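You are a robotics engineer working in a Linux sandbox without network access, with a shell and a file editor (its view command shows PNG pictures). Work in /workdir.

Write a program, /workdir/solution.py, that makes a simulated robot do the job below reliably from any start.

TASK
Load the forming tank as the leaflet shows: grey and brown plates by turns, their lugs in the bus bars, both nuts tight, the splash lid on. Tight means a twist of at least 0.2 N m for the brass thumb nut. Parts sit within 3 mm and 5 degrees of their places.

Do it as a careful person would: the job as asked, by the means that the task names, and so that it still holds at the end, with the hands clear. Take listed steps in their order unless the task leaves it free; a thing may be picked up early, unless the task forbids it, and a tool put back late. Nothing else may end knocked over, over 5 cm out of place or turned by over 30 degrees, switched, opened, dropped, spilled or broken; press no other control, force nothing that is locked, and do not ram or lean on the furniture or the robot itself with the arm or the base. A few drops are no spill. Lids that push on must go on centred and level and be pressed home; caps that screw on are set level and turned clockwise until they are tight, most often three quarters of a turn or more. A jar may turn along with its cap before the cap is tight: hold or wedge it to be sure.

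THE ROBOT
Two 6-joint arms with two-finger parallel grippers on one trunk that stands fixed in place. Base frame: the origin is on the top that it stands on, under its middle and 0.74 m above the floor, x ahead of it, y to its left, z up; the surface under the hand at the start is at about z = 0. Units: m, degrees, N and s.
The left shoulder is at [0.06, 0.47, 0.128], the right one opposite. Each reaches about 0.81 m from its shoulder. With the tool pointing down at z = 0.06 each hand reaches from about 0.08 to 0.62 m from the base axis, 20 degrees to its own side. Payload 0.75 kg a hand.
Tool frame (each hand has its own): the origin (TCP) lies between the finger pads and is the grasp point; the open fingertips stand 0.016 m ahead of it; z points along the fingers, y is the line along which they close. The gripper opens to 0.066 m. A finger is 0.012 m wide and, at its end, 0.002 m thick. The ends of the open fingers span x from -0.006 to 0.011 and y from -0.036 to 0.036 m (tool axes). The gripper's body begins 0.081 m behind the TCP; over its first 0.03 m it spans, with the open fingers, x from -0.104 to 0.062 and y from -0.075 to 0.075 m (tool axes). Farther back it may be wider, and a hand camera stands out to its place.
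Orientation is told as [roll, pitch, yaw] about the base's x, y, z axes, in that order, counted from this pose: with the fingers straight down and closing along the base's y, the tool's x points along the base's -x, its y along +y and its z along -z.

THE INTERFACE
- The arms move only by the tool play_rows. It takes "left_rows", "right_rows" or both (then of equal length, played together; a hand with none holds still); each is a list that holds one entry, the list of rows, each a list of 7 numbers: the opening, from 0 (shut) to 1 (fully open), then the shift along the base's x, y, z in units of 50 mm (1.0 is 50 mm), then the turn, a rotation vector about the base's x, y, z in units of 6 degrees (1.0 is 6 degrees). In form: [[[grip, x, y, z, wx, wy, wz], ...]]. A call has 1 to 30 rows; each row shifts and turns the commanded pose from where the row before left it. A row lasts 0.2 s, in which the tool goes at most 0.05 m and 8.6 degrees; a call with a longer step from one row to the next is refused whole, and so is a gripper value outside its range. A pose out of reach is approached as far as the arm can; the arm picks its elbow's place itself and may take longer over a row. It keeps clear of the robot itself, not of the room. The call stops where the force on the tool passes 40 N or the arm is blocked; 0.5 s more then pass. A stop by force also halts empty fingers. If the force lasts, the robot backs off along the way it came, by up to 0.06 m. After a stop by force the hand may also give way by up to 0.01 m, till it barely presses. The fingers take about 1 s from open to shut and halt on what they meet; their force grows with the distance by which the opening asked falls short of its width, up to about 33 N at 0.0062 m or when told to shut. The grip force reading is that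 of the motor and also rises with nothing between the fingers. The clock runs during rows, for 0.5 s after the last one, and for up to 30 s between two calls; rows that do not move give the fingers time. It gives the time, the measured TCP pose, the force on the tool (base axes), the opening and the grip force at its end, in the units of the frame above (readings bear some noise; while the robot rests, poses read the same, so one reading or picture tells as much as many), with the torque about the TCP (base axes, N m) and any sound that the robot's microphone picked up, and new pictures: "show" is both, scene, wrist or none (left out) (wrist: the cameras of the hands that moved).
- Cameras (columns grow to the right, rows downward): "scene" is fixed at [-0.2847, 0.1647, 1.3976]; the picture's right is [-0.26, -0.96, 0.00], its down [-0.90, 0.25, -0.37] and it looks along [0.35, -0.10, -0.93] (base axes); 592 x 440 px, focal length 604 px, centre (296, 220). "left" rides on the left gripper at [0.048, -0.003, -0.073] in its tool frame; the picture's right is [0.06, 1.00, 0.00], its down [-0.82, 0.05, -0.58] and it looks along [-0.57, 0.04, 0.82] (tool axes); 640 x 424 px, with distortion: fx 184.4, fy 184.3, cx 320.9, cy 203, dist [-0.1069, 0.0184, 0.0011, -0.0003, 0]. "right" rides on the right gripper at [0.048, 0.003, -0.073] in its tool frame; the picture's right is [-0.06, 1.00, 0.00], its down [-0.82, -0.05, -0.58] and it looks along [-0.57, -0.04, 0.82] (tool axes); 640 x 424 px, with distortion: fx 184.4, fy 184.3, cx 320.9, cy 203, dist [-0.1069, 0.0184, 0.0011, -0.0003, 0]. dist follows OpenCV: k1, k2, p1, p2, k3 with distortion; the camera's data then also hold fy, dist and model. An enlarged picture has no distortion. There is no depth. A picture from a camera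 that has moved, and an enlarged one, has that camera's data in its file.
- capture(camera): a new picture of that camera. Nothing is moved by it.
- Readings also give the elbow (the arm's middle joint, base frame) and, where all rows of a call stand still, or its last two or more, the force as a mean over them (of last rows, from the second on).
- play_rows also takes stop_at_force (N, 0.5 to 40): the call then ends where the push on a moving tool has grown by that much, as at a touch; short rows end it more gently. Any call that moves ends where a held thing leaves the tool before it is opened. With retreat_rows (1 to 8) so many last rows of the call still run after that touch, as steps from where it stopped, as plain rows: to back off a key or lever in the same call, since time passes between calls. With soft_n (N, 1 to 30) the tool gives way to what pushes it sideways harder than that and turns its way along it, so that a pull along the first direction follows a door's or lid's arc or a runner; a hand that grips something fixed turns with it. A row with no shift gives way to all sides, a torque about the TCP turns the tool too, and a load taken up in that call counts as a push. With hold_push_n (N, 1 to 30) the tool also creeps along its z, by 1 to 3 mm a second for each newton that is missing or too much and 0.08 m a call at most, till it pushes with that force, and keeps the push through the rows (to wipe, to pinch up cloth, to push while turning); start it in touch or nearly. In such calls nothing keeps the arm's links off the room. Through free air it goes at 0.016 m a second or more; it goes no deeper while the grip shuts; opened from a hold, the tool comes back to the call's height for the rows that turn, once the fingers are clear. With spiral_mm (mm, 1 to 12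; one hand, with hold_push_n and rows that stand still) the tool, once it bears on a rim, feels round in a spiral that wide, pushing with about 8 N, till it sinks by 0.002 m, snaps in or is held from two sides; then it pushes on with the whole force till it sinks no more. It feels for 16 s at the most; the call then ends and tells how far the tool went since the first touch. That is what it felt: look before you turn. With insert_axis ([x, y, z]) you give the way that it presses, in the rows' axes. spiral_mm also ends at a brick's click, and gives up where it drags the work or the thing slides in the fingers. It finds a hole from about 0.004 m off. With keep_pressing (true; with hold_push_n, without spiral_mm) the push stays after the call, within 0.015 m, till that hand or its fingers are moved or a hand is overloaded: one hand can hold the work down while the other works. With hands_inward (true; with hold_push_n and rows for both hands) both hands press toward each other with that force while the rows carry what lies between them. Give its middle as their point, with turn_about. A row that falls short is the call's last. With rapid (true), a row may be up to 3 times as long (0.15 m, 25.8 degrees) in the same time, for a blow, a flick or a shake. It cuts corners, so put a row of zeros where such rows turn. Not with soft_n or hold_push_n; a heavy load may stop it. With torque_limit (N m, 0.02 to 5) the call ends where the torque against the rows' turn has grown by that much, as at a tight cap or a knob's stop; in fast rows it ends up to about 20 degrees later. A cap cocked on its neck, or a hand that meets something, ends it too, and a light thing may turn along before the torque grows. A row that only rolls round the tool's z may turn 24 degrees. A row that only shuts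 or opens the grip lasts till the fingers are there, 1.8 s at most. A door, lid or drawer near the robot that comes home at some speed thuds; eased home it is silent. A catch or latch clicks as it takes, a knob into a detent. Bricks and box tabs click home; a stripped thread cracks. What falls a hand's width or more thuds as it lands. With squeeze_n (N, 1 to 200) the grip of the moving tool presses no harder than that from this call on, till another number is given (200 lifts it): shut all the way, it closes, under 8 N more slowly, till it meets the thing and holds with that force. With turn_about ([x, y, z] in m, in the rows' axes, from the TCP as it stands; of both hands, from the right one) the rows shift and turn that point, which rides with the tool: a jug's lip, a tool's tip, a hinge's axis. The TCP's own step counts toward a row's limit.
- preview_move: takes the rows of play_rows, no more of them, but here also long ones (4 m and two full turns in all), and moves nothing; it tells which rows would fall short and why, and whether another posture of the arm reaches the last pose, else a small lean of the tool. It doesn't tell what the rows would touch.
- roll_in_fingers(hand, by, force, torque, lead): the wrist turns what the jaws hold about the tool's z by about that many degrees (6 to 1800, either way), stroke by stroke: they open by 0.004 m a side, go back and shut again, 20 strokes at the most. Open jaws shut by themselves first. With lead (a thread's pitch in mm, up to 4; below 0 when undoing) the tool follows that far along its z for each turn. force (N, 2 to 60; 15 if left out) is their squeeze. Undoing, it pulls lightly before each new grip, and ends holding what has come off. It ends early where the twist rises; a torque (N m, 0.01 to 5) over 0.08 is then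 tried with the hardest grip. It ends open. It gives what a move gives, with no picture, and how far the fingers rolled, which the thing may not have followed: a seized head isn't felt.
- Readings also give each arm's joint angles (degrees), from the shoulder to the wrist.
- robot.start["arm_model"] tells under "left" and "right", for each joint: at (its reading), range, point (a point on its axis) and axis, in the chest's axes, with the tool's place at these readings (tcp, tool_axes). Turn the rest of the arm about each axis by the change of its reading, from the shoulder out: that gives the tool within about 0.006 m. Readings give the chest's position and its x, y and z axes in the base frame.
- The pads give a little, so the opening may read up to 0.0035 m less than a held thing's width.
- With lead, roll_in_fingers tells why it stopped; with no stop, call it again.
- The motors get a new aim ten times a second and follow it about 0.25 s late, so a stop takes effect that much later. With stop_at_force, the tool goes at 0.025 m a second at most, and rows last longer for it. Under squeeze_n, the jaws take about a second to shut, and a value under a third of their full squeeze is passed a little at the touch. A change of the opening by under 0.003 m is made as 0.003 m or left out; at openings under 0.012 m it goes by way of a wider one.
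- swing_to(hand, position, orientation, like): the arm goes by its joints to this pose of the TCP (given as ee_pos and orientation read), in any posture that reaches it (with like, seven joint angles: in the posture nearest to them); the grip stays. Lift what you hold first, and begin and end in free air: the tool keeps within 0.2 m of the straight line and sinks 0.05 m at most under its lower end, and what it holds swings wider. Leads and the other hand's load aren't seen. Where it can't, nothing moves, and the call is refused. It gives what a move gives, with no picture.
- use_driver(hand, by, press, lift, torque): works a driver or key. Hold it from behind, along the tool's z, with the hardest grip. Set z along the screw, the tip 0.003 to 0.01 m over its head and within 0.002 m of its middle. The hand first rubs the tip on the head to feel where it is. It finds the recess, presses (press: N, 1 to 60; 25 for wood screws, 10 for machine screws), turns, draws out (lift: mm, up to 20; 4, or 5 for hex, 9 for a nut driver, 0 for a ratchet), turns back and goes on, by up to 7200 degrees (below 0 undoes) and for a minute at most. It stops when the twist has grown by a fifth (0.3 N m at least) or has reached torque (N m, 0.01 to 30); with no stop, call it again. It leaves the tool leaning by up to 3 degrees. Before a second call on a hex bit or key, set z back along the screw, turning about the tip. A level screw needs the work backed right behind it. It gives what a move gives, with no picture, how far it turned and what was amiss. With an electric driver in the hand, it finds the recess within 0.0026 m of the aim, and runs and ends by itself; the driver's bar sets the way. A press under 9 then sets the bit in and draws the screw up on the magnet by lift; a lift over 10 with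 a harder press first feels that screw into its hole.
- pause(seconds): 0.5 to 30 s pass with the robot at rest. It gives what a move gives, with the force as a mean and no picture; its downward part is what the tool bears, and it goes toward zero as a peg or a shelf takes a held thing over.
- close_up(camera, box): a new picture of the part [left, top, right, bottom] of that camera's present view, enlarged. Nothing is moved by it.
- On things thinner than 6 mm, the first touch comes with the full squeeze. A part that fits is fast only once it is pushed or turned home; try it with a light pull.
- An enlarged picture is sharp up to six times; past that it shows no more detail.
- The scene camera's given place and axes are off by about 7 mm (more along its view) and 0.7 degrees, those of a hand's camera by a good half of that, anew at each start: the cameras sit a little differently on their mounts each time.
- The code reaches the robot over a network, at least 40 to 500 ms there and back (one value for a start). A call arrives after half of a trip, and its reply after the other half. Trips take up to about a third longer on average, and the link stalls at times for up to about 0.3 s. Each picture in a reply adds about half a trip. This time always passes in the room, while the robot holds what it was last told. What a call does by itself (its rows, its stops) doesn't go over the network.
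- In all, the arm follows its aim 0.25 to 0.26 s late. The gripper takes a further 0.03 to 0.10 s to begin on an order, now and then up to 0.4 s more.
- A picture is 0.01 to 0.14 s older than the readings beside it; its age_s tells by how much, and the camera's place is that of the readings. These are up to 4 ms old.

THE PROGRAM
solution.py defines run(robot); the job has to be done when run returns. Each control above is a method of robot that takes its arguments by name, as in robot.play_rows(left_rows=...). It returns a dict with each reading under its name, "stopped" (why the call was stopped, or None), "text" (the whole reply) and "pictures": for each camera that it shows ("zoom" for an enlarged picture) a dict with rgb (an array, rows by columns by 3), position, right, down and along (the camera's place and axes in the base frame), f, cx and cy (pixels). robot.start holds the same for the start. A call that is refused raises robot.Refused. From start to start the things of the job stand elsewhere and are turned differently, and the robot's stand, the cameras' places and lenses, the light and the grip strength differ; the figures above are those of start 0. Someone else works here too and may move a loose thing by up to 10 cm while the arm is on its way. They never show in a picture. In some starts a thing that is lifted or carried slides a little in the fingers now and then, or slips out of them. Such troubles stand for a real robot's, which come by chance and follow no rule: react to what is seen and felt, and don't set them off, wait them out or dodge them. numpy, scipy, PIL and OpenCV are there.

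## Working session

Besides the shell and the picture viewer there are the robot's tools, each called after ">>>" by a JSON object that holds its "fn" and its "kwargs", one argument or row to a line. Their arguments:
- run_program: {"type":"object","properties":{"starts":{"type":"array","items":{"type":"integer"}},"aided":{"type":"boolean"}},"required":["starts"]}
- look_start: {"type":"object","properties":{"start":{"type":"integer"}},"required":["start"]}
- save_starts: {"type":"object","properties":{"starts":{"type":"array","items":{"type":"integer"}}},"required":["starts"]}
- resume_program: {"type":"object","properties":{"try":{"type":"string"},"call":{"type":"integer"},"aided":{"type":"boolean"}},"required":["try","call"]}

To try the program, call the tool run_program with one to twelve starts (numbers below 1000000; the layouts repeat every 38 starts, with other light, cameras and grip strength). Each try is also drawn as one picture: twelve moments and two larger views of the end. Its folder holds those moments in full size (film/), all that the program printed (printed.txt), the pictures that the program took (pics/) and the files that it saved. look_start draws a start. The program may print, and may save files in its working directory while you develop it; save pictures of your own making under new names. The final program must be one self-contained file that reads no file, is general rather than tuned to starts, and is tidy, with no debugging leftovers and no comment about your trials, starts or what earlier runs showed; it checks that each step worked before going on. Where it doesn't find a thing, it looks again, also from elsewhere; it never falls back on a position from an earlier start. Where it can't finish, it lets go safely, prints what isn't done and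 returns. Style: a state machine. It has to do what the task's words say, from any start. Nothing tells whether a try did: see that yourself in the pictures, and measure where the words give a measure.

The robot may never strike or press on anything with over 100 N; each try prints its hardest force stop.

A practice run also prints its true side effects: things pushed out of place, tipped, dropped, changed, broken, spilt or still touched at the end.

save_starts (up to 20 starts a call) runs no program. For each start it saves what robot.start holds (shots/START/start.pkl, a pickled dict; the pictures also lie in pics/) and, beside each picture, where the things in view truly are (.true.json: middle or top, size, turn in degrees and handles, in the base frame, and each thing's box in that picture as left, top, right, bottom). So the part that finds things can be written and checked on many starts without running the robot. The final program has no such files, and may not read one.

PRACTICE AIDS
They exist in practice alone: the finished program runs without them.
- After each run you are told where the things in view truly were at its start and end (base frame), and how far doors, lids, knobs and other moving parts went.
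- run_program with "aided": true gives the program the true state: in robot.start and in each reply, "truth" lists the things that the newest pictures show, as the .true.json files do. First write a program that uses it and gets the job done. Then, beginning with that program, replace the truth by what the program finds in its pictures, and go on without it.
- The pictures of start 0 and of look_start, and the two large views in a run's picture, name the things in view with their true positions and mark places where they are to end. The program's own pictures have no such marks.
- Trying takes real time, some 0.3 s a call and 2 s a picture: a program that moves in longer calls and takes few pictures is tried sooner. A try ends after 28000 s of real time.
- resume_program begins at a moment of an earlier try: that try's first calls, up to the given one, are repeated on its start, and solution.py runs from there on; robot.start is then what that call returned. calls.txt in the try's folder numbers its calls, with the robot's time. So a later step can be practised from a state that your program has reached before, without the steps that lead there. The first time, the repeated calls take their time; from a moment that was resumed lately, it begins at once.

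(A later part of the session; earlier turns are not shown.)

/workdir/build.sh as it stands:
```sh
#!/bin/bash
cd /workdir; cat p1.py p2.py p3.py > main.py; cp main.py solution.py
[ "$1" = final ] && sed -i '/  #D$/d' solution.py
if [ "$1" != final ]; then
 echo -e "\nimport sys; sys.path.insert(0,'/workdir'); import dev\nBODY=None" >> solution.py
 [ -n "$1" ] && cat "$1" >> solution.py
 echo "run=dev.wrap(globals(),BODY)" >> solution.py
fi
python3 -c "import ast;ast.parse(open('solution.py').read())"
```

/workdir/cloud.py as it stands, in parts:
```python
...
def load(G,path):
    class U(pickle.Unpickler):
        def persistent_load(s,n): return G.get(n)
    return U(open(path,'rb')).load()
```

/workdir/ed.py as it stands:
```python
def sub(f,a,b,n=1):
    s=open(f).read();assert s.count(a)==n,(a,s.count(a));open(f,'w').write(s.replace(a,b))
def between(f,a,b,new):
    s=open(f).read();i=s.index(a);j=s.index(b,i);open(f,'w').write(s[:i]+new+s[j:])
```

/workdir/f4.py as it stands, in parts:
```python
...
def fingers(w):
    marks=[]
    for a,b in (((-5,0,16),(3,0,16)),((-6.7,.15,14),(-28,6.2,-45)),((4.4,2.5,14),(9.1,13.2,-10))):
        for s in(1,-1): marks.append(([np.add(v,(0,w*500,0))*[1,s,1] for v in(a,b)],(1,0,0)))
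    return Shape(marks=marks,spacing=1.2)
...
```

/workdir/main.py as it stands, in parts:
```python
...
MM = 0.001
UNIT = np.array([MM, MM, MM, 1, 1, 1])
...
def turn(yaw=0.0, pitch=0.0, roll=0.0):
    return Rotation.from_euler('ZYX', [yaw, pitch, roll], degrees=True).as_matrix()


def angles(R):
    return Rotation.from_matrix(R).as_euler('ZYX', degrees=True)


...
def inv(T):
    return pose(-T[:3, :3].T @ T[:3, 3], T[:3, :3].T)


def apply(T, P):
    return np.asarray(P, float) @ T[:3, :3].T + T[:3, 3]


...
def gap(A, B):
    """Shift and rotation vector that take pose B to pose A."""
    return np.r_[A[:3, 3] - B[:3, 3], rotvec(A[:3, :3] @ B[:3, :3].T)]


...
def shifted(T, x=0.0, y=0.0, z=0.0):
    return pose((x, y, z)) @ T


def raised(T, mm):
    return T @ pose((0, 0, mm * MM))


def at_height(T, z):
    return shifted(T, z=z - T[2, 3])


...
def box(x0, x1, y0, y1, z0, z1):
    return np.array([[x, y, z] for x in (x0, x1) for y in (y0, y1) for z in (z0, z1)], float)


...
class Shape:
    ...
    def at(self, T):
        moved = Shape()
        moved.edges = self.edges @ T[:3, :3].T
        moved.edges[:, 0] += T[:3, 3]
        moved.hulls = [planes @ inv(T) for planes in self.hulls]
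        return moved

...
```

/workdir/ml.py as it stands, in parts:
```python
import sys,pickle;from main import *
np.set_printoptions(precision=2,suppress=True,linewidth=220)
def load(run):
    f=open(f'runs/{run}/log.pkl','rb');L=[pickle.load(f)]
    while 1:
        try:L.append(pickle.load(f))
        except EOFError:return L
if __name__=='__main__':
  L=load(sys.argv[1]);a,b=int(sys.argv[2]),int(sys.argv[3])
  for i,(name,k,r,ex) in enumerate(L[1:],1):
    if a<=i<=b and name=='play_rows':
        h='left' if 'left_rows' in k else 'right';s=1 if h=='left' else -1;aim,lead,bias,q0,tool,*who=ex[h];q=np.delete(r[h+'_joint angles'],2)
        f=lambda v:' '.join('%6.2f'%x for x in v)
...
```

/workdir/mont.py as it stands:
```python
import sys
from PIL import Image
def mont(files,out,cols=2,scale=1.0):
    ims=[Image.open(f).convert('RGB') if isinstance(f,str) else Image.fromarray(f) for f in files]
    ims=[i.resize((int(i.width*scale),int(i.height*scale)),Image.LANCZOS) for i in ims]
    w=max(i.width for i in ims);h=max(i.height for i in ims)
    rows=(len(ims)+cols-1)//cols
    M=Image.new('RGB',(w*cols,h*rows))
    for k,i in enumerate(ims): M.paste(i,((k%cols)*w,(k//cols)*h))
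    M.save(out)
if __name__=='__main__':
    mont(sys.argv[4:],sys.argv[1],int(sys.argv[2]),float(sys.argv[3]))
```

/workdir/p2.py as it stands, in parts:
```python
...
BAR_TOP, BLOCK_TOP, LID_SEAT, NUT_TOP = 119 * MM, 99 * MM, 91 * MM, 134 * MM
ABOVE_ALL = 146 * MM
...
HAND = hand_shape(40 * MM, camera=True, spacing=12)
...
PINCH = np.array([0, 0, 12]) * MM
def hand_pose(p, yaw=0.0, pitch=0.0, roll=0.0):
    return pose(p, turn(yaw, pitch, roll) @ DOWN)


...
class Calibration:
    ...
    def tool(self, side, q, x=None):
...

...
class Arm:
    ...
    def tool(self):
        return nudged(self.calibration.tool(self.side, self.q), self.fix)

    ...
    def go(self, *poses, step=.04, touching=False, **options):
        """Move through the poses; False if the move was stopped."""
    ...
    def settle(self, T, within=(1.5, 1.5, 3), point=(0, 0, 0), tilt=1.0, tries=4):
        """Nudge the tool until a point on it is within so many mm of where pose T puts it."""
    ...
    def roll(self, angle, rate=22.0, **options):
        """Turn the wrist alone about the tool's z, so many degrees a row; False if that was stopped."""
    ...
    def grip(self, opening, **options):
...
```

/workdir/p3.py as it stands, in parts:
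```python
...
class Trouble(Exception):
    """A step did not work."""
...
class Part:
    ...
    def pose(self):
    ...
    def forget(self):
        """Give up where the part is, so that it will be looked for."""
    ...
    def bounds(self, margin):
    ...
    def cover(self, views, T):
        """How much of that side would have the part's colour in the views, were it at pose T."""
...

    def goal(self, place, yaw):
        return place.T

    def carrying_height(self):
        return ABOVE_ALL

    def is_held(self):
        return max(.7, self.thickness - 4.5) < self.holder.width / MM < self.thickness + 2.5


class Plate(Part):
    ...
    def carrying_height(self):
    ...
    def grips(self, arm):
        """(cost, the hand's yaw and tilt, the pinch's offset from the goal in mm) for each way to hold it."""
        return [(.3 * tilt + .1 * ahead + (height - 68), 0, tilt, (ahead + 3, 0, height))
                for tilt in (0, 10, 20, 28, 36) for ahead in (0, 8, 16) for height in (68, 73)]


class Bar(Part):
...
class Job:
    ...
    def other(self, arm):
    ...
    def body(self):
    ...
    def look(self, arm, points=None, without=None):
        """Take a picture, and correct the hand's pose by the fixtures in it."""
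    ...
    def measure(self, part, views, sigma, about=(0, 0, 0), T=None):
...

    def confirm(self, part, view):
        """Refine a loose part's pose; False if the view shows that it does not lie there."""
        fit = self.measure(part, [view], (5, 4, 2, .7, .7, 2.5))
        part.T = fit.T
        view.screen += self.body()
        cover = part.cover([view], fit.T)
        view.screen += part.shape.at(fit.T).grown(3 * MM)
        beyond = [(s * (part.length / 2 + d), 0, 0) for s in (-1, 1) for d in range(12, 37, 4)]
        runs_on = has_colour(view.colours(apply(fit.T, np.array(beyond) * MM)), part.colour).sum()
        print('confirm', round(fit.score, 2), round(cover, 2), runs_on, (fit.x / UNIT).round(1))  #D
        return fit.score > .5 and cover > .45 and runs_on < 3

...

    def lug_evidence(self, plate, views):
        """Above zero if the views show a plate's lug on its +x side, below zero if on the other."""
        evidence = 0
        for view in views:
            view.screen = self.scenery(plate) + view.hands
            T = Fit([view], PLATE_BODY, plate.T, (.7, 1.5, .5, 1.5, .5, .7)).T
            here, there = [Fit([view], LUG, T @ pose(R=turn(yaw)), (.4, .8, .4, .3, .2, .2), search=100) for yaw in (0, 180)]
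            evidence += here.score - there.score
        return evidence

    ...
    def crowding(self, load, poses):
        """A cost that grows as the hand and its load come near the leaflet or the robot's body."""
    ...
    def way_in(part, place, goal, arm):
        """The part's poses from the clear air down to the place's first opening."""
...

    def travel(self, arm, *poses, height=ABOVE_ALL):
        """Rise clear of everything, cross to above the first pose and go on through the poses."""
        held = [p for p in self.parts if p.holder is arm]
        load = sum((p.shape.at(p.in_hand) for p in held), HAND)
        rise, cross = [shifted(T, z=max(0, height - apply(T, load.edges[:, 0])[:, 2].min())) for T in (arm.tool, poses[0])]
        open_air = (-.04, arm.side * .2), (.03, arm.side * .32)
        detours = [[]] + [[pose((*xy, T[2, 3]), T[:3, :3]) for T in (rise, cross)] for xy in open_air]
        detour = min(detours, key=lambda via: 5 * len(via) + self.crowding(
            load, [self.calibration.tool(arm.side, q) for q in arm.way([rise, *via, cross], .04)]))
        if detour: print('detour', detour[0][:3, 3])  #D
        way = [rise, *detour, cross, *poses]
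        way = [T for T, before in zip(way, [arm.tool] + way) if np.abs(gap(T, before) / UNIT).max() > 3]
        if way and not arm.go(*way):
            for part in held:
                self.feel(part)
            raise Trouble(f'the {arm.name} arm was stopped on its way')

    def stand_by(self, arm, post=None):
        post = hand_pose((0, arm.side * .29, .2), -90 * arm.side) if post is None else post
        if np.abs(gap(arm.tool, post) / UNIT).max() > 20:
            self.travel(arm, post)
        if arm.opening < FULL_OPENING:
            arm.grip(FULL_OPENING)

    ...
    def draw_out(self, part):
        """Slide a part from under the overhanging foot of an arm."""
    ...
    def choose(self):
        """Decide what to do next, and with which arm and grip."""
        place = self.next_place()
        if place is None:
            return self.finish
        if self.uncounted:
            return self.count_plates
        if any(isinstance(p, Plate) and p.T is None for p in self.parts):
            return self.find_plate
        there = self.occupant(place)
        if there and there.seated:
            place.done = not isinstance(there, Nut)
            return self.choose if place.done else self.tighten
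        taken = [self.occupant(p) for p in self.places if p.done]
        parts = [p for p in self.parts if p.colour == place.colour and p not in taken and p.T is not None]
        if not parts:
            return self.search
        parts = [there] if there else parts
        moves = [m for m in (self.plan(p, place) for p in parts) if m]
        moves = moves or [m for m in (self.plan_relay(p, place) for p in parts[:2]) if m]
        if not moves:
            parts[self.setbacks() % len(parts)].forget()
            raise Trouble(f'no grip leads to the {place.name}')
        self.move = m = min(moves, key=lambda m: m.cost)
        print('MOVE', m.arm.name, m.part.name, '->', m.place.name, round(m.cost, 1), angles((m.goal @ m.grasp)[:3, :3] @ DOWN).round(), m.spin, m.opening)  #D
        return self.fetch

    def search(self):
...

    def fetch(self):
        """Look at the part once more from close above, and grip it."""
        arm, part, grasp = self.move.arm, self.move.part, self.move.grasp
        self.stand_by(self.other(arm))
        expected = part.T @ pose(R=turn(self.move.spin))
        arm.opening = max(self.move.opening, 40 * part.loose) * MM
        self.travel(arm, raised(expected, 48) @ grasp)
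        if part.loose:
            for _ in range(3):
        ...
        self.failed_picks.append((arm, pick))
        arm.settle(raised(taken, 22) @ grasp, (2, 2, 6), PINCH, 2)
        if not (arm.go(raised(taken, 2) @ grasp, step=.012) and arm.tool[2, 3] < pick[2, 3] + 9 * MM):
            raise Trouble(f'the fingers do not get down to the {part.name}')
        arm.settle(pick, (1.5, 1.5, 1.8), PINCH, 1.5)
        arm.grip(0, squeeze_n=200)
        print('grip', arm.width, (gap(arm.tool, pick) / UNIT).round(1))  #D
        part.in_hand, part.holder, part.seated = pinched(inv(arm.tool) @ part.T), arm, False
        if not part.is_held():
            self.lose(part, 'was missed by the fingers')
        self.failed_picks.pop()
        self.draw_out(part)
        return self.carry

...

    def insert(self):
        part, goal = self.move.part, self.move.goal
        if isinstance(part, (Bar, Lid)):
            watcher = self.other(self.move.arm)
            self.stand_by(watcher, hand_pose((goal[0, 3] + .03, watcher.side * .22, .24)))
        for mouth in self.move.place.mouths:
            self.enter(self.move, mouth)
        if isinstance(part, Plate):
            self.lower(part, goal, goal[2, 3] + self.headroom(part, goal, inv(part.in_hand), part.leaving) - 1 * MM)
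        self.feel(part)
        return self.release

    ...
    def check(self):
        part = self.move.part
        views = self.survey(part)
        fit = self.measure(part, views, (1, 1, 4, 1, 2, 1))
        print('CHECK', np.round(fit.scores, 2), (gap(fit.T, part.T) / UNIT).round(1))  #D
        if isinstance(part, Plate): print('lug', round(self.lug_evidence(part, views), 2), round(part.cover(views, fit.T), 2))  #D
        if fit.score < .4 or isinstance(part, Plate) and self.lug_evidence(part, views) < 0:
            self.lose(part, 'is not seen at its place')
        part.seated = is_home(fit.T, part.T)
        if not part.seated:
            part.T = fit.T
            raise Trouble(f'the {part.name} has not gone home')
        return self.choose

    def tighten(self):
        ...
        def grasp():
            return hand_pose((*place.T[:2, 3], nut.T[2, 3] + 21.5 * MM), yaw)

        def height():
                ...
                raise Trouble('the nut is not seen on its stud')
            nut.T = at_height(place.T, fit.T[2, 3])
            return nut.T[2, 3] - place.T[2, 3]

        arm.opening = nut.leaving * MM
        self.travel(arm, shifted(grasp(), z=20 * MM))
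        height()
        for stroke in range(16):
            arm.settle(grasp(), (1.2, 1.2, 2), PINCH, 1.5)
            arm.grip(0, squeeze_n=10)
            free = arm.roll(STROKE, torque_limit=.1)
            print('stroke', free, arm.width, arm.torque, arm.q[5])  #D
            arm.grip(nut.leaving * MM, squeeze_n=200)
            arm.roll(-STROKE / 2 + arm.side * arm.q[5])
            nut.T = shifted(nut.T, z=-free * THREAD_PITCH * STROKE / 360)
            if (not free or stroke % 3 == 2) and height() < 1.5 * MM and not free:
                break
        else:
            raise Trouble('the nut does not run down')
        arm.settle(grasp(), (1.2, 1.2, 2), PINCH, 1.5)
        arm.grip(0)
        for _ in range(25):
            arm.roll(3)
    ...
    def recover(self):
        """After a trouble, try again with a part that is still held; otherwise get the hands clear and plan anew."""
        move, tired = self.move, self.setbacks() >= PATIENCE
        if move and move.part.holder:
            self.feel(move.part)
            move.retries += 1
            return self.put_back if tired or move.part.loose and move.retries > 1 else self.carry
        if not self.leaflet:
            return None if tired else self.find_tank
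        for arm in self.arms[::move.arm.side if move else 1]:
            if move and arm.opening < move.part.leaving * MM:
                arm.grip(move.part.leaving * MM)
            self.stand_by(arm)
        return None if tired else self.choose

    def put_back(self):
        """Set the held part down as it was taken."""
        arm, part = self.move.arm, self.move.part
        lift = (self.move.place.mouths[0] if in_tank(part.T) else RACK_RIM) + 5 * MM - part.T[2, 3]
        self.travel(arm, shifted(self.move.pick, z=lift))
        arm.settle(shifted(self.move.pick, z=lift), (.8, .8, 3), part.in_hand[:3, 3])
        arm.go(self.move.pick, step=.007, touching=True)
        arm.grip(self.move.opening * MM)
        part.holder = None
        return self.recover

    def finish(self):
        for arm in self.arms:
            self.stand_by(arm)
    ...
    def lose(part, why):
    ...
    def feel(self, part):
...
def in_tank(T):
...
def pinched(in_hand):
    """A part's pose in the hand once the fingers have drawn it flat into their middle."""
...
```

```bash
cd /workdir && python3 mont.py v/a.png 3 0.8 runs/023_start48/fits/0038.jpg runs/023_start48/fits/0039.jpg runs/023_start56/fits/0564.jpg runs/023_start56/fits/0565.jpg runs/023_start56/fits/0567.jpg runs/023_start56/fits/0568.jpg; python3 tl.py 023_start56 552 570 lid | cut -c1-220
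```

```text
552 captu l 0 ('look', 'fetch') t None None None F None w None None [] [([0.162, 0.002, 0.02], -86.0, 0)]
553 captu l 0 ('look', 'fetch') t None None None F None w None None [] [([0.162, 0.002, 0.02], -86.0, 0)]
554 play_ l 4 ('go', 'settle') t 887.3 [0.1599, 0.0018, 0.0643] [-0.8, -0.2, -85.3] F [-0.6, -0.9, 3.0] w 0.0319 0.0 [] 
555 play_ l 3 ('go', 'fetch') t 888.5 [0.1618, 0.0015, 0.047] [-0.7, -0.4, -85.0] F [-0.9, 2.3, 6.5] w 0.0319 0.0 [] 
556 play_ l 2 ('go', 'settle') t 889.5 [0.162, 0.0013, 0.0468] [-0.5, -0.4, -84.9] F [-1.3, 1.0, 10.2] w 0.0319 0.0 [] 
557 play_ l 2 ('go', 'settle') t 890.5 [0.1622, 0.0011, 0.0467] [-0.4, -0.5, -84.8] F [-0.8, 3.0, 11.7] w 0.0319 0.1 [] 
558 play_ l 2 ('go', 'settle') t 891.4 [0.1625, 0.0009, 0.0466] [-0.3, -0.5, -84.7] F [0.7, -0.1, 16.2] w 0.0319 0.1 [] 
559 play_ l 2 ('go', 'settle') t 892.4 [0.1625, 0.0009, 0.0466] [-0.3, -0.5, -84.7] F [-0.8, 4.3, 18.4] w 0.0319 0.1 [] 
560 play_ l 2 ('grip', 'fetch') t 893.8 [0.1625, 0.0009, 0.0466] [-0.3, -0.5, -84.7] F [-1.7, 3.8, 18.9] w 0.011 25.5 [] 
561 play_ l 5 ('go', 'carry') t 895.4 [0.1596, 0.005, 0.0845] [-0.9, 1.1, -86.1] F [0.1, 0.8, -3.7] w 0.011 24.8 [] 
562 play_ l 8 ('go', 'travel') t 897.6 [0.2297, 0.0201, 0.1822] [-2.4, 0.9, -97.5] F [-9.9, 11.1, -3.3] w 0.0129 25.5 [] 
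563 play_ r 14 ('go', 'travel') t 901.1 [0.2938, -0.1931, 0.2363] [-1.9, -2.0, -1.8] F [-3.8, -5.8, -4.3] w 0.0659 0.0 [] 
564 close l 0 ('look', 'watch') t None None None F None w None None [] [([0.229, 0.021, 0.156], -107.0, 5)]
565 close r 0 ('look', 'watch') t None None None F None w None None [] [([0.229, 0.021, 0.156], -107.0, 5)]
566 play_ l 4 ('go', 'travel') t 904.3 [0.2875, 0.0389, 0.191] [-0.2, -0.2, -84.7] F [5.7, -12.5, 2.0] w 0.011 24.5 [] 
567 close l 0 ('look', 'watch') t None None None F None w None None [] [([0.288, 0.039, 0.164], -84.0, 1)]
568 close r 0 ('look', 'watch') t None None None F None w None None [] [([0.288, 0.039, 0.164], -84.0, 1)]
569 play_ l 5 ('go', 'settle') t 907.4 [0.2566, 0.0298, 0.1862] [-0.8, -0.2, -90.4] F [5.2, -12.1, 2.4] w 0.011 25.1 [] 
570 play_ l 2 ('go', 'settle') t 908.4 [0.2582, 0.0293, 0.1862] [-0.6, -0.7, -90.5] F [0.0, -0.3, -0.7] w 0.011 24.8 [] 
```

View /workdir/v/a.png

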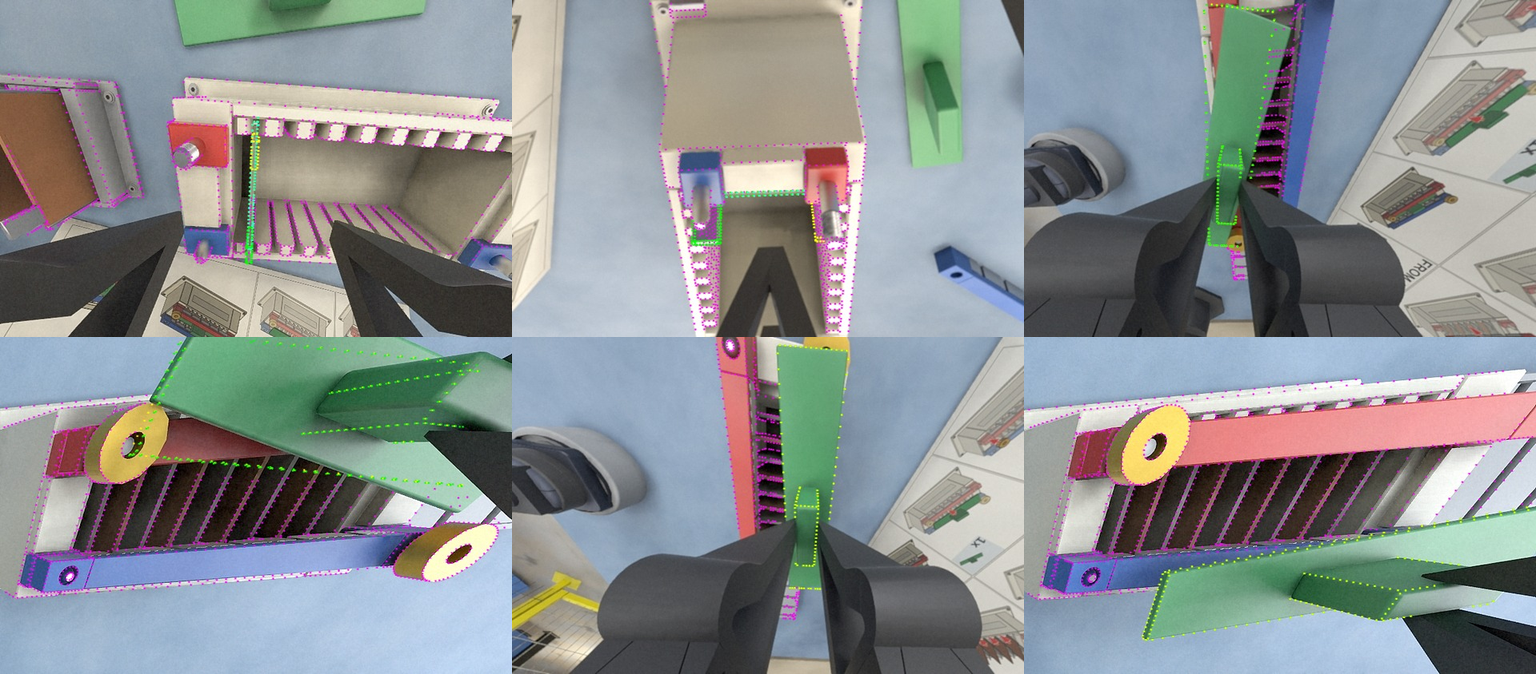

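```bash
cd /workdir && cat mv.py; ls runs | cut -c1-3 | uniq -c; for r in 019 020 021 022 023; do python3 mv.py $r 2>/dev/null | cut -c1-200; done; cat pl.py
```

```text
import sys,glob,numpy as np
from ml import load
# when did loose things move relative to the hand?
for d in sorted(sum((glob.glob(f'runs/{r}_*') for r in sys.argv[1:]),[])):
    L=load(d[5:]);last={};pos={};t=0
    for i,(name,k,r,ex) in enumerate(L[1:],1):
        for h in('left','right'):
            if r.get(h+'_ee_pos'): pos[h]=np.array(r[h+'_ee_pos'])
        t=r.get('t') or t
        tr=r.get('truth') or []
        if name=='play_rows': continue
        for key in('blue bus','red bus','splash','brass'):
            P=[(np.array(x['centre']),x['yaw']) for x in tr if key in x['name'] and x['centre'][2]<.025]
            for p,yaw in P:
                old=last.setdefault(key,[])
                if len(old)<(2 if key=='brass' else 1) and all(np.linalg.norm(p-o[0])>.02 for o in old): old.append([p,yaw,i,t]);continue
                h=min(pos,key=lambda h:np.linalg.norm(pos[h]-p))
                o=min(old,key=lambda o:np.linalg.norm(p-o[0])+(1 if any(np.linalg.norm(q-o[0])<.003 for q,_ in P if q is not p) else 0))
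                v=p-o[0]
                if np.linalg.norm(v)>.004:
                    c,s=np.cos(np.radians(o[1])),np.sin(np.radians(o[1]))
                    print(d[5:],key,'calls',o[2],i,'t',o[3],t,'along %.0f across %.0f'%((v[0]*c+v[1]*s)*1e3,(-v[0]*s+v[1]*c)*1e3),'dyaw',yaw-o[1],ex[h][6],'hand z %.0f'%(pos[h][2]*1e3))
                o[:]=p,yaw,i,t
      1 002
      1 004
      1 005
      5 006
      1 007
      1 008
      4 009
      2 010
      1 011
      2 012
      1 013
      1 014
      4 015
      1 016
     12 017
     12 018
      1 019
      8 020
      4 021
     12 022
     12 023
      1 024
      1 025
020_start16 red bus calls 369 371 t 580.3 583.9 along -45 across 59 dyaw -1.0 fetch hand z 66
020_start30 brass calls 431 433 t 783.4 789.0 along -22 across -95 dyaw 9.0 fetch hand z 70
022_start33 brass calls 317 320 t 603.5 613.7 along 29 across 51 dyaw -7.0 fetch hand z 64
022_start36 blue bus calls 280 283 t 451.2 459.4 along 38 across 18 dyaw 0.0 fetch hand z 65
022_start36 blue bus calls 283 284 t 459.4 459.4 along 46 across 19 dyaw -1.0 fetch hand z 65
022_start36 blue bus calls 296 307 t 488.9 509.7 along -92 across -127 dyaw 19.0 search hand z 209
022_start36 blue bus calls 462 658 t 676.0 896.9 along -29 across 10 dyaw -1.0 fetch hand z 69
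023_start43 brass calls 427 451 t 841.5 885.6 along 6 across -56 dyaw -11.0 fetch hand z 63
023_start47 splash calls 517 535 t 842.6 865.2 along -63 across -18 dyaw -1.0 fetch hand z 87
023_start47 splash calls 535 539 t 865.2 873.1 along -23 across -7 dyaw 0.0 search hand z 219
023_start48 red bus calls 297 299 t 538.1 541.9 along 51 across -5 dyaw -1.0 fetch hand z 66
023_start48 red bus calls 299 335 t 541.9 609.1 along -239 across 227 dyaw -31.0 search hand z 217
023_start48 splash calls 328 335 t 594.1 609.1 along -12 across -50 dyaw -25.0 search hand z 217
023_start52 red bus calls 278 286 t 504.0 517.8 along 43 across -45 dyaw 1.0 search hand z 221
023_start56 brass calls 435 447 t 692.8 712.6 along 58 across 33 dyaw -11.0 fetch hand z 64
023_start56 brass calls 447 451 t 712.6 718.8 along 4 across 4 dyaw 0.0 search hand z 216
import json,glob,pickle,sys,time,main;from main import *
np.set_printoptions(precision=1,suppress=True,linewidth=220)
def truth(s):
    T={}
    for f in glob.glob(f'shots/{s}/pics/*.true.json'):
        for t in json.load(open(f))['things']: T[t['name'],tuple(t['centre'])]=t
    return list(T.values())
def setup(s):
    class R: start=pickle.load(open(f'shots/{s}/start.pkl','rb'))
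    job=Job(R);tr=truth(s);job.parts=job.parts[:5];job.uncounted=[];job.leaflet=Shape()
    P=np.array([t['centre'] for t in tr if 'positive' in t['name']]);N=np.array([t['centre'] for t in tr if 'negative' in t['name']])
    y=(P[:,1].mean()+.25) if len(P)==4 else N[:,1].mean()-.26
    job.calibration.x[:2]=(P if len(P) else N)[0,0]*1e3+5,round((y*1e3-30)/50)*50+30
    W=inv(job.calibration.station());nuts=iter(job.parts[3:5])
    for t in tr:
        T=W@pose((*t['centre'][:2],0),turn(t['yaw']))
        if 'bar' in t['name']: job.parts[t['name'][0]=='r'].T=T
        if 'lid' in t['name']: job.parts[2].T=T
        if 'nut' in t['name']: next(nuts).T=T
    lf=[t for t in tr if "leaflet" in t["name"]]
    if lf: job.leaflet=LEAFLET.at(W@pose((*lf[0]["centre"][:2],0),turn(90+wrap(lf[0]["yaw"]-90,180)))).grown(.005)
    for c,(rack,n) in RACKS.items():
        job.parts+=[Plate(c,PLATE,rack@pose((0,(k-(n-1)/2)*RACK_PITCH,RACK_FLOOR),turn(180*((k+(c=='brown'))%2)))) for k in range(n)]
    return job
if __name__=='__main__':
  main.print=lambda *a:None
  for s in map(int,sys.argv[2:]):
    job=setup(s);out=[];t=time.time()
    if sys.argv[1]=='l':
        for p in job.places[:9]:
            p.done=True;next(q for q in job.parts if q.colour==p.colour and not in_tank(q.T)).T=p.T
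    while 1:
        try: st=job.choose()
        except Trouble as e:
            out.append('!!'+str(e));next(p for p in job.places if not p.done).done=True;continue
        if st==job.finish:break
        if st==job.search: out.append('missing');next(p for p in job.places if not p.done).done=True
        if st==job.tighten: next(p for p in job.places if not p.done).done=True
        if st==job.fetch:
            m=job.move;a=angles((m.goal@m.grasp)[:3,:3]@DOWN)
            T=m.part.T@pose(R=turn(m.spin))
            out.append('%s>%s t%d c%d h%d/%d e%d'%(m.arm.name[0],m.place.name.split()[-1] if 'slot' in m.place.name else m.place.colour,-a[1],m.cost,1e3*job.headroom(m.part,T,m.grasp,m.opening),1e3*job.headroom(m.part,m.goal,m.grasp,m.part.leaving),m.arm.joints(job.way_in(m.part,m.place,m.goal,m.arm)[-1]@m.grasp)[2]))
            m.part.T=m.goal;m.part.loose=False;m.part.seated=True
    print(s,job.calibration.x[:2],' | '.join(out),'%.0fs'%(time.time()-t),flush=True)
```

```bash
cd /workdir && cat > ow.py <<'E'
import glob,re,sys,collections,numpy as np
D=collections.defaultdict(list)
kinds={'[2.  1.  2.5 1.2 2.5 1. ]':'plate','[3.  1.  2.5 0.3 2.  0.7]':'bar','[2.  1.  2.  0.5 1.5 0.1]':'nut','[3.  1.  2.5 0.7 2.  0.7]':'lid'}
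for r in sys.argv[1:]:
  for f in glob.glob(f'runs/{r}_*/fits.txt'):
    for l in open(f):
        if 'measure<watch' in l:
            for k,n in kinds.items():
                if 'sig '+k in l:
                    g=re.findall(r'\[([^\]]*)\]',l);sc=[float(x) for x in g[1].split()];c=[int(x) for x in g[2].split(',') if x.strip()]
                    D[n].append(sc+[c[0] if c else 0])
for n,v in D.items():
    v=np.array([x for x in v if len(x)==3]);print(n,len(v),'own',np.percentile(v[:,0],[1,5,25,50,75]).round(2),'other',np.percentile(v[:,1],[1,5,25,50,75]).round(2),'count',np.percentile(v[:,2],[1,50]))
E
python3 ow.py 022 023; grep -h "SLID" runs/02[23]*/log.txt | cut -c1-120; grep -h "MOVE .* bar" runs/02[23]*/log.txt | cut -d' ' -f4-20 | sort | uniq -c | sort -k1nr | head -40 | cut -c1-100
```

```text
plate 702 own [0.52 0.57 0.64 0.69 0.74] other [0.5  0.54 0.63 0.74 0.8 ] count [37.01 84.  ]
bar 232 own [0.35 0.45 0.62 0.76 0.83] other [0.26 0.51 0.64 0.75 0.78] count [54.31 83.  ]
nut 142 own [0.7  0.72 0.8  0.83 0.86] other [0.62 0.66 0.71 0.76 0.79] count [64. 73.]
lid 171 own [0.44 0.6  0.67 0.73 0.78] other [0.66 0.7  0.76 0.79 0.82] count [83.7 95. ]
[234 439s] SLID 10 0.58 0.64 [ 0.4  2.9 -1.   0.3  0.1  0.4]
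[534 753s] SLID 10 0.45 0.5 [-0.3 -0.2 -0.8  0.2 -3.7 -0.9]
[643 860s] SLID 3.5 0.47 0.53 [-4.9  0.5  2.4  0.2 -4.1 -0.8]
[345 534s] SLID 3.5 0.73 0.77 [-2.5 -0.1  0.5 -0.  -8.1 -0. ]
[562 900s] SLID 3.5 0.76 0.8 [ 1.   0.  -2.  -0.1  0.3  0.1]
[307 557s] SLID 10 0.28 0.42 [-48.    0.6 -16.4   0.  -10.9  -0.1]
[325 590s] SLID 3.5 0.3 0.34 [-10.4  -1.5   4.1   0.   -2.5  -0.8]
[328 594s] SLID 10 0.23 0.32 [-18.5  -0.7  10.4   0.  -25.5  -0. ]
     10 right red bar -> red bar 2.0 [ 90. -10.   0.] 0 40
      8 left blue bar -> blue bar 0.0 [-90.   0.   0.] 0 40
      6 right brass nut -> nut on the red bar 0.0 [60.  0.  0.] 240 44
      6 right red bar -> red bar 0.0 [90.  0.  0.] 0 40
      3 right brass nut -> nut on the red bar 0.0 [60.  0.  0.] 0 44
      2 left blue bar -> blue bar 0.3 [-90.   0.   0.] 0 40
      2 left blue bar -> blue bar 0.5 [-90.   0.   0.] 0 40
      2 left blue bar -> blue bar 7.5 [-90. -28.  -0.] 180 40
      2 right brass nut -> nut on the blue bar 12.5 [ 60. -25.  -0.] 270 44
      2 right brass nut -> nut on the blue bar 7.5 [ 60. -15.   0.] 150
      2 right brass nut -> nut on the red bar 0.0 [60.  0.  0.] 150 44
      2 right brass nut -> nut on the red bar 0.0 [60.  0.  0.] 210 44
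      1 left blue bar -> blue bar 0.2 [-90.   0.   0.] 0 40
      1 left blue bar -> blue bar 0.4 [-90.   0.   0.] 0 40
      1 left blue bar -> blue bar 0.6 [-90.   0.   0.] 0 40
      1 left blue bar -> blue bar 0.7 [-90.   0.   0.] 0 40
      1 left blue bar -> blue bar 1.5 [-90.   0.   0.] 180 40
      1 left blue bar -> blue bar 2.0 [-90.   0.   0.] 0 30
      1 left blue bar -> blue bar 2.1 [-90. -10.  -0.] 0 40
      1 left blue bar -> blue bar 3.3 [-90. -10.  -0.] 0 40
      1 left blue bar -> blue bar 3.5 [-90. -10.  -0.] 0 40
      1 left blue bar -> blue bar 3.7 [-90. -10.  -0.] 0 40
      1 left blue bar -> blue bar 5.6 [-90. -28.  -0.] 0 40
      1 left blue bar -> blue bar 5.7 [-90. -28.  -0.] 0 40
      1 left blue bar -> blue bar 5.8 [-90. -10.  -0.] 0 30
      1 left blue bar -> blue bar 5.8 [-90. -10.  -0.] 180 30
      1 left blue bar -> blue bar 5.8 [-90. -20.   0.] 180 40
      1 left blue bar -> blue bar 63.6 [-90. -28.  -0.] 180 40
      1 left blue bar -> blue bar 8.2 [-90. -28.  -0.] 180 40
      1 right brass nut -> nut on the blue bar 14.3 [ 60. -25.  -0.] 180 44
      1 right brass nut -> nut on the blue bar 14.3 [ 60. -25.  -0.] 330 44
      1 right brass nut -> nut on the blue bar 15.3 [ 60. -25.  -0.] 240 44
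      1 right brass nut -> nut on the blue bar 16.5 [ 60. -33.  -0.] 210 44
      1 right brass nut -> nut on the blue bar 16.7 [ 60. -33.  -0.] 180 44
      1 right brass nut -> nut on the blue bar 16.7 [ 60. -33.  -0.] 300 44
      1 right brass nut -> nut on the blue bar 16.9 [ 60. -33.  -0.] 0 44
      1 right brass nut -> nut on the blue bar 17.0 [ 60. -33.  -0.] 330 44
      1 right brass nut -> nut on the blue bar 17.2 [ 60. -33.  -0.] 270 44
      1 right brass nut -> nut on the blue bar 17.2 [ 60. -33.  -0.] 300 44
      1 right brass nut -> nut on the blue bar 17.3 [ 60. -33.  -0.] 330 44
```

```bash
cd /workdir && grep -H "measure<watch.*sig \[3.  1.  2.5 0.3" runs/02[23]*/fits.txt | sed 's/runs.//; s/.fits.txt:/ /' | tr -d '[],' | awk '$6<0.5 {print $1,$4,$5,$6,$7,$8,$9}' | head -40; cat rpl.py; cat tconf.py | head -40
```

```text
022_start33 308 309 0.49 0.76 83 152
022_start36 342 343 0.45 0.64 83 139
022_start36 348 349 0.41 0.61 84 144
022_start36 360 361 0.44 0.54 83 144
022_start36 447 448 0.45 0.64 70 143
022_start36 450 451 0.45 0.62 67 150
022_start36 474 475 0.44 0.59 84 157
022_start36 485 486 0.4 0.59 80 155
022_start36 533 534 0.42 0.47 84 158
022_start36 549 550 0.48 0.55 80 163
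022_start36 622 623 0.38 0.58 67 156
022_start36 625 626 0.43 0.49 57 148
022_start36 642 643 0.46 0.48 40 153
023_start48 306 307 0.34 0.23 89 119
023_start48 315 316 0.4 0.32 81 18
023_start48 324 325 0.3 0. 79 x
023_start48 327 328 0.23 0. 80 x
import sys,dev,os
G={'__name__':'sol'};exec(compile(open('main.py').read(),'main.py','exec'),G)
body=None
if len(sys.argv)>2: exec(open(sys.argv[2]).read(),G);body=G['BODY']
os.makedirs('rp',exist_ok=True);dev.wrap(G,body,'rp')(None,f'runs/{sys.argv[1]}/log.pkl')
import sys,main;from tspot import *
main.print=lambda *a:out.append(a[1:4])
rng=np.random.default_rng(0)
for c in sys.argv[1].split(','):
  for d in D:
    if d['who']!='fetch': continue
    tr=truths(d,c);v=mk(d);tr=[t for t in tr if np.linalg.norm(gap(t,d['tools'][d['hand']])[:2])<.07]
    if not tr: continue
    j=Job.__new__(Job);j.calibration=Calibration();j.calibration.x[:2]=d['S'][:2,3]*1e3
    p={'blue':Bar('blue',BAR),'red':Bar('red',BAR),'green':Lid('green',LID),'brass':Nut('brass',NUT)}[c];j.parts=[p];out=[];res=[]
    for dx in (0,30,-30,60,-60):
        p.T=tr[0]@pose((dx*MM+rng.normal()*.003,rng.normal()*.003,0),turn(rng.normal()*1.5));ok=j.confirm(p,v);e=(inv(tr[0])@p.T)[:2,3]/MM
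        res.append('%s(%.0f,%.0f)'%('Y' if ok else 'n',*e) if ok or dx==0 else '-')
    print(d['run'],d['n'],c,'%.2f %.2f %d'%out[0],*res,flush=True)
```

```bash
cd /workdir && cp p3.py p3_c7.py && cp p2.py p2_c7.py && cat > e1.py <<'E'
from ed import *
f='p3.py'
sub(f,'''        """(cost, the hand's yaw and tilt, the pinch's offset from the goal in mm) for each way to hold it."""
        return [(.3 * tilt + .1 * ahead + (height - 68), 0, tilt, (ahead + 3, 0, height))
                for tilt in (0, 10, 20, 28, 36) for ahead in (0, 8, 16) for height in (68, 73)]
''','''        """(cost, the hand's yaw and tilt, the pinch's offset from the goal in mm) for each way to hold it."""
        clear_of_lug = (0, 5, 10) if self.colour == 'grey' else (0, 8, 16)
        return [(.3 * tilt + .1 * ahead + (height - 68), 0, tilt, (ahead + 3, 0, height))
                for tilt in (0, 10, 20, 28, 36) for ahead in clear_of_lug for height in (68, 73)]
''')
sub(f,'''    def is_held(self):
        return max(.7, self.thickness - 4.5) < self.holder.width / MM < self.thickness + 2.5
''','''    def fills(self, arm, excess=2.5):
        """Whether an arm's fingers stand as far apart as this part would hold them."""
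        return max(.7, self.thickness - 4.5) < arm.width / MM < self.thickness + excess
''')
sub(f,"        if not part.is_held():\n            self.lose(part, 'was missed","        if not part.fills(arm):\n            self.lose(part, 'was missed")
sub(f,"        if not part.is_held():\n            self.lose(part, 'has slipped","        if not part.fills(part.holder, excess=20):\n            self.lose(part, 'has slipped")
between(f,'    def confirm(self','    def lug_evidence','''    def confirm(self, part, arm):
        """Refine a loose part's pose from the hand above it, or lose it if it does not lie there any more."""
        for _ in range(3):
            view, before = self.look(arm), part.T
            fits = [self.measure(part, [view], (5, 4, 2, .7, .7, 2.5), T=before @ pose((x * part.length * MM, 0, 0)))
                    for x in (0, -.15, .15, -.3, .3)]
            view.screen += self.body()
            fit = max(fits, key=lambda f: f.score + part.cover([view], f.T) / 2 + .04 * (f is fits[0]))
            part.T, moved = fit.T, np.linalg.norm(gap(fit.T, before)[:2])
            print('confirm', [(round(f.score, 2), round(part.cover([view], f.T), 2)) for f in fits], (gap(fit.T, before) / UNIT).round(1))  #D
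            if fit.score < .5 or part.cover([view], fit.T) < .45 or moved > 20 * MM:
                break
            if moved < 4 * MM:
                return
        self.lose(part, 'is gone from where it lay')

    def watch(self, part, region, arms=None):
        """Measure with the hands' cameras how a part sits in the fingers, and return how well it was seen."""
        arm = part.holder
        self.feel(part)
        views = [self.look(a, region) for a in arms or (arm, self.other(arm))]
        about, T = apply(inv(part.in_hand), PINCH), arm.tool @ pinched(part.in_hand)
        fit = self.measure(part, views, part.play, about, T)
        for k in (3.5, 10):
            if k < 5 or fit.score < .6:
                slid = self.measure(part, views, np.multiply(part.play, (k, 1, k / 1.5, 1, min(k, 6), 1)), about, T)
                if slid.score > fit.score + .04:
                    print('SLID', k, round(fit.score, 2), round(slid.score, 2), (slid.x / UNIT).round(1))  #D
                    fit = slid
        if fit.score < .35:
            raise Trouble(f'the {part.name} is not seen in the hand')
        part.in_hand = inv(arm.tool) @ fit.T
        return fit.score

''')
between(f,'    def travel(self','    def stand_by','''    def load(self, arm):
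        return sum((p.shape.at(p.in_hand) for p in self.parts if p.holder is arm), HAND)

    def clear(self, arm, T, height):
        """A pose of the hand, raised till it and its load are above a height."""
        return shifted(T, z=max(0, height - apply(T, self.load(arm).edges[:, 0])[:, 2].min()))

    def drive(self, arm, *poses):
        way = [T for T, before in zip(poses, (arm.tool, *poses)) if np.abs(gap(T, before) / UNIT).max() > 3]
        if way and not arm.go(*way):
            for part in self.parts:
                if part.holder is arm:
                    self.feel(part)
            raise Trouble(f'the {arm.name} arm was stopped on its way')

    def rise(self, arm, height=ABOVE_ALL):
        for _ in range(2):
            self.drive(arm, self.clear(arm, arm.tool, height))

    def travel(self, arm, *poses, height=ABOVE_ALL):
        """Rise clear of everything, cross to above the first pose and go on through the poses."""
        self.rise(arm, height)
        cross, open_air = self.clear(arm, poses[0], height), ((-.04, arm.side * .2), (.03, arm.side * .32))
        detours = [[]] + [[pose((*xy, T[2, 3]), T[:3, :3]) for T in (arm.tool, cross)] for xy in open_air]
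        detour = min(detours, key=lambda via: 5 * len(via) + self.crowding(
            self.load(arm), [self.calibration.tool(arm.side, q) for q in arm.way([*via, cross], .04)]))
        if detour: print('detour', detour[0][:3, 3])  #D
        self.drive(arm, *detour, cross, *poses)

''')
between(f,'    def fetch(self','    def insert(self','''    def approach(self):
        """Bring the hand over the part, and look at it once more on the way down."""
        arm, part, grasp = self.move.arm, self.move.part, self.move.grasp
        self.stand_by(self.other(arm))
        expected = part.T @ pose(R=turn(self.move.spin))
        arm.opening = max(self.move.opening, 40 * part.loose) * MM
        self.travel(arm, raised(expected, 100 if part.loose else 48) @ grasp)
        if part.loose:
            self.confirm(part, arm)
            self.drive(arm, raised(part.facing(expected), 48) @ grasp)
            self.confirm(part, arm)
        else:
            view = self.look(arm, apply(part.T, part.bounds(0) + box(-10, 10, -70, 70, 0, 0) * MM))
            fit = self.measure(part, [view], (.7, 1, .5, 1.5, .5, .7))
            if fit.score > .5:
                part.T = fit.T
        part.T = part.facing(expected)
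        return self.take

    def take(self):
        arm, part, grasp = self.move.arm, self.move.part, self.move.grasp
        pinch = apply(grasp, PINCH)
        level = pose(apply(part.T, pinch), turn(angles(part.T[:3, :3])[0])) @ pose(-pinch)
        taken = part.T if part.T[2, 2] < .996 else level
        pick = self.move.pick = taken @ grasp
        arm.opening = self.move.opening * MM
        self.failed_picks.append((arm, pick))
        arm.settle(raised(taken, 22) @ grasp, (2, 2, 6), PINCH, 2)
        if not (arm.go(raised(taken, 2) @ grasp, step=.012) and arm.tool[2, 3] < pick[2, 3] + 9 * MM):
            raise Trouble(f'the fingers do not get down to the {part.name}')
        arm.settle(pick, (1.5, 1.5, 1.8), PINCH, 1.5, tries=3)
        arm.grip(0, squeeze_n=200)
        print('grip', arm.width, (gap(arm.tool, pick) / UNIT).round(1), arm.force)  #D
        part.in_hand, part.holder, part.seated = pinched(inv(arm.tool) @ part.T), arm, False
        if not part.fills(arm):
            self.lose(part, 'was missed by the fingers')
        self.failed_picks.pop()
        self.draw_out(part)
        return self.lift

    def lift(self):
        """Draw the part straight up, and see how it sits in the fingers."""
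        arm, part = self.move.arm, self.move.part
        free = at_height(part.pose(), part.carrying_height() if in_tank(part.T) else 50 * MM)
        if part.pose()[2, 3] < free[2, 3] and not arm.go(free @ inv(part.in_hand), step=.015, touching=True):
            self.feel(part)
            raise Trouble(f'the {part.name} does not come up')
        self.rise(arm, part.carrying_height())
        score = self.watch(part, apply(part.pose(), part.bounds(30 * MM)), [arm] * part.loose)
        slide = gap(inv(part.in_hand), self.move.grasp) / UNIT
        print('lifted', round(score, 2), slide.round(1))  #D
        if part.loose and (score < .42 or abs(slide[3:]).max() > 20):
            self.move.retries += 1
            raise Trouble(f'the {part.name} sits badly in the fingers')
        return self.carry

    def carry(self):
        arm, part, place = self.move.arm, self.move.part, self.move.place
        way = [T @ inv(part.in_hand) for T in self.way_in(part, place, self.move.goal, arm)]
        self.travel(arm, *way, height=part.carrying_height())
        return self.insert

''')
sub(f,"        return self.fetch\n","        return self.approach\n")
sub(f,"move.retries > 1 else self.carry","move.retries > 1 else self.lift")
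sub(f,'''    def goal(self, place, yaw):
        return place.T

''','''    def facing(self, T):
        """Of the part's poses that look alike, the one that is turned most nearly as pose T is."""
        period = 360 / len(self.turns)
        return self.T @ pose(R=turn(period * round(angles(self.T[:3, :3].T @ T[:3, :3])[0] / period)))

    def goal(self, place, yaw):
        return place.T

''')
sub(f,"self.lug_evidence(part, views) < 0:","self.lug_evidence(part, views) < -.3:")
sub(f,'''            return hand_pose((*place.T[:2, 3], nut.T[2, 3] + 21.5 * MM), yaw)
''','''            return hand_pose((*place.T[:2, 3], max(nut.T[2, 3], BAR_TOP) + 22 * MM), yaw)

        def pinch(force):
            if not arm.settle(grasp(), (1.2, 1.2, 2), PINCH, 1.5) and abs(gap(arm.tool, grasp())[:3]).max() > 4 * MM:
                raise Trouble('the fingers do not get round the nut')
            arm.grip(0, squeeze_n=force)
            if not nut.fills(arm):
                raise Trouble('the fingers miss the nut')
''')
sub(f,'''            arm.settle(grasp(), (1.2, 1.2, 2), PINCH, 1.5)
            arm.grip(0, squeeze_n=10)
''','''            pinch(10)
''')
sub(f,'''            arm.grip(nut.leaving * MM, squeeze_n=200)
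            arm.roll(''','''            arm.grip(nut.leaving * MM, squeeze_n=200)
            arm.go(at_height(arm.tool, grasp()[2, 3] + 5 * MM))
            arm.roll(''')
sub(f,'''        arm.settle(grasp(), (1.2, 1.2, 2), PINCH, 1.5)
        arm.grip(0)
''','''        pinch(200)
''')
sub(f,'''        part.holder = None
        return self.recover
''','''        part.holder = None
        if part.loose:
            part.forget()
        return self.recover
''')
E
python3 e1.py && sed -i 's/job.fetch/job.approach/' pl.py && ./build.sh && python3 pl.py a 0 5 1 2 13 10 | cut -c1-420
```

```text
0 [310.  30.] l>9 t28 c24 h0/34 e48 | l>7 t10 c3 h0/0 e46 | l>5 t0 c0 h0/0 e52 | l>3 t0 c1 h0/0 e63 | l>1 t0 c5 h0/10 e73 | r>6 t19 c8 h0/6 e50 | l>2 t10 c8 h0/0 e74 | r>4 t28 c14 h0/8 e41 | r>6 t19 c9 h0/6 e50 | r>8 t0 c3 h0/2 e46 | l>blue t0 c0 h0/0 e51 | r>red t9 c2 h0/0 e54 | r>brass t33 c17 h0/0 e48 | r>brass t0 c0 h0/0 e72 | l>green t0 c0 h0/0 e52 17s
5 [310. -20.] l>5 t19 c6 h0/0 e47 | r>9 t0 c6 h0/10 e70 | l>7 t36 c14 h0/0 e45 | l>5 t19 c6 h0/0 e47 | l>3 t0 c3 h0/0 e43 | l>1 t0 c5 h0/10 e57 | r>2 t19 c10 h0/6 e43 | r>4 t10 c4 h0/4 e49 | r>6 t0 c2 h0/2 e54 | r>8 t0 c2 h0/2 e65 | l>blue t9 c3 h0/0 e45 | r>red t0 c0 h0/0 e59 | r>brass t25 c14 h0/0 e55 | r>brass t33 c19 h0/0 e116 | r>green t0 c0 h0/0 e48 15s
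1 [310. -70.] l>3 t28 c12 h0/0 e46 | r>9 t0 c4 h0/10 e82 | l>3 t28 c12 h0/0 e46 | r>7 t0 c0 h0/0 e75 | l>3 t28 c11 h0/0 e46 | r>5 t0 c0 h0/0 e66 | l>3 t28 c11 h0/0 e46 | l>1 t19 c13 h0/14 e53 | r>2 t0 c1 h0/2 e48 | r>4 t0 c0 h0/2 e61 | r>6 t0 c2 h0/2 e70 | r>8 t0 c2 h0/2 e79 | l>blue t27 c7 h0/0 e55 | r>red t19 c12 h0/0 e98 | r>brass t14 c7 h0/0 e57 | r>brass t0 c0 h0/0 e96 | r>green t0 c0 h0/0 e66 27s
2 [260. -20.] l>5 t10 c3 h0/0 e47 | r>9 t0 c4 h0/10 e78 | l>7 t28 c12 h0/0 e45 | l>5 t10 c3 h0/0 e47 | l>3 t0 c1 h0/0 e55 | l>1 t0 c5 h0/10 e66 | r>2 t10 c6 h0/4 e43 | r>4 t0 c0 h0/2 e51 | r>6 t0 c2 h0/2 e64 | r>8 t0 c2 h0/2 e74 | l>blue t9 c2 h0/0 e57 | r>red t0 c3 h0/0 e67 | r>brass t14 c8 h0/0 e45 | r>brass t0 c0 h0/0 e91 | r>green t0 c0 h0/0 e58 15s
13 [260.  30.] l>9 t19 c14 h0/16 e47 | l>7 t0 c0 h0/0 e49 | l>5 t0 c0 h0/0 e62 | l>3 t0 c1 h0/0 e72 | l>1 t0 c5 h0/10 e80 | r>6 t0 c2 h0/2 e42 | l>2 t0 c5 h0/0 e75 | r>4 t19 c11 h0/6 e41 | r>6 t0 c4 h0/2 e42 | r>8 t0 c2 h0/2 e57 | l>blue t0 c0 h0/0 e62 | r>red t0 c1 h0/0 e46 | r>brass t25 c16 h0/0 e41 | r>brass t0 c0 h0/0 e79 | l>green t9 c2 h0/0 e74 18s
10 [210.  30.] l>9 t0 c6 h0/10 e41 | l>7 t0 c0 h0/0 e57 | l>5 t0 c0 h0/0 e68 | l>3 t0 c1 h0/0 e78 | l>1 t0 c5 h0/10 e86 | r>6 t0 c0 h0/2 e52 | l>2 t0 c5 h0/0 e81 | r>4 t10 c7 h0/4 e41 | r>6 t0 c1 h0/2 e52 | r>8 t0 c2 h0/2 e64 | l>blue t0 c0 h0/0 e69 | r>red t0 c0 h0/0 e53 | r>brass t25 c12 h0/0 e49 | r>brass t0 c0 h0/0 e84 | r>green t9 c40 h0/0 e59 12s
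```

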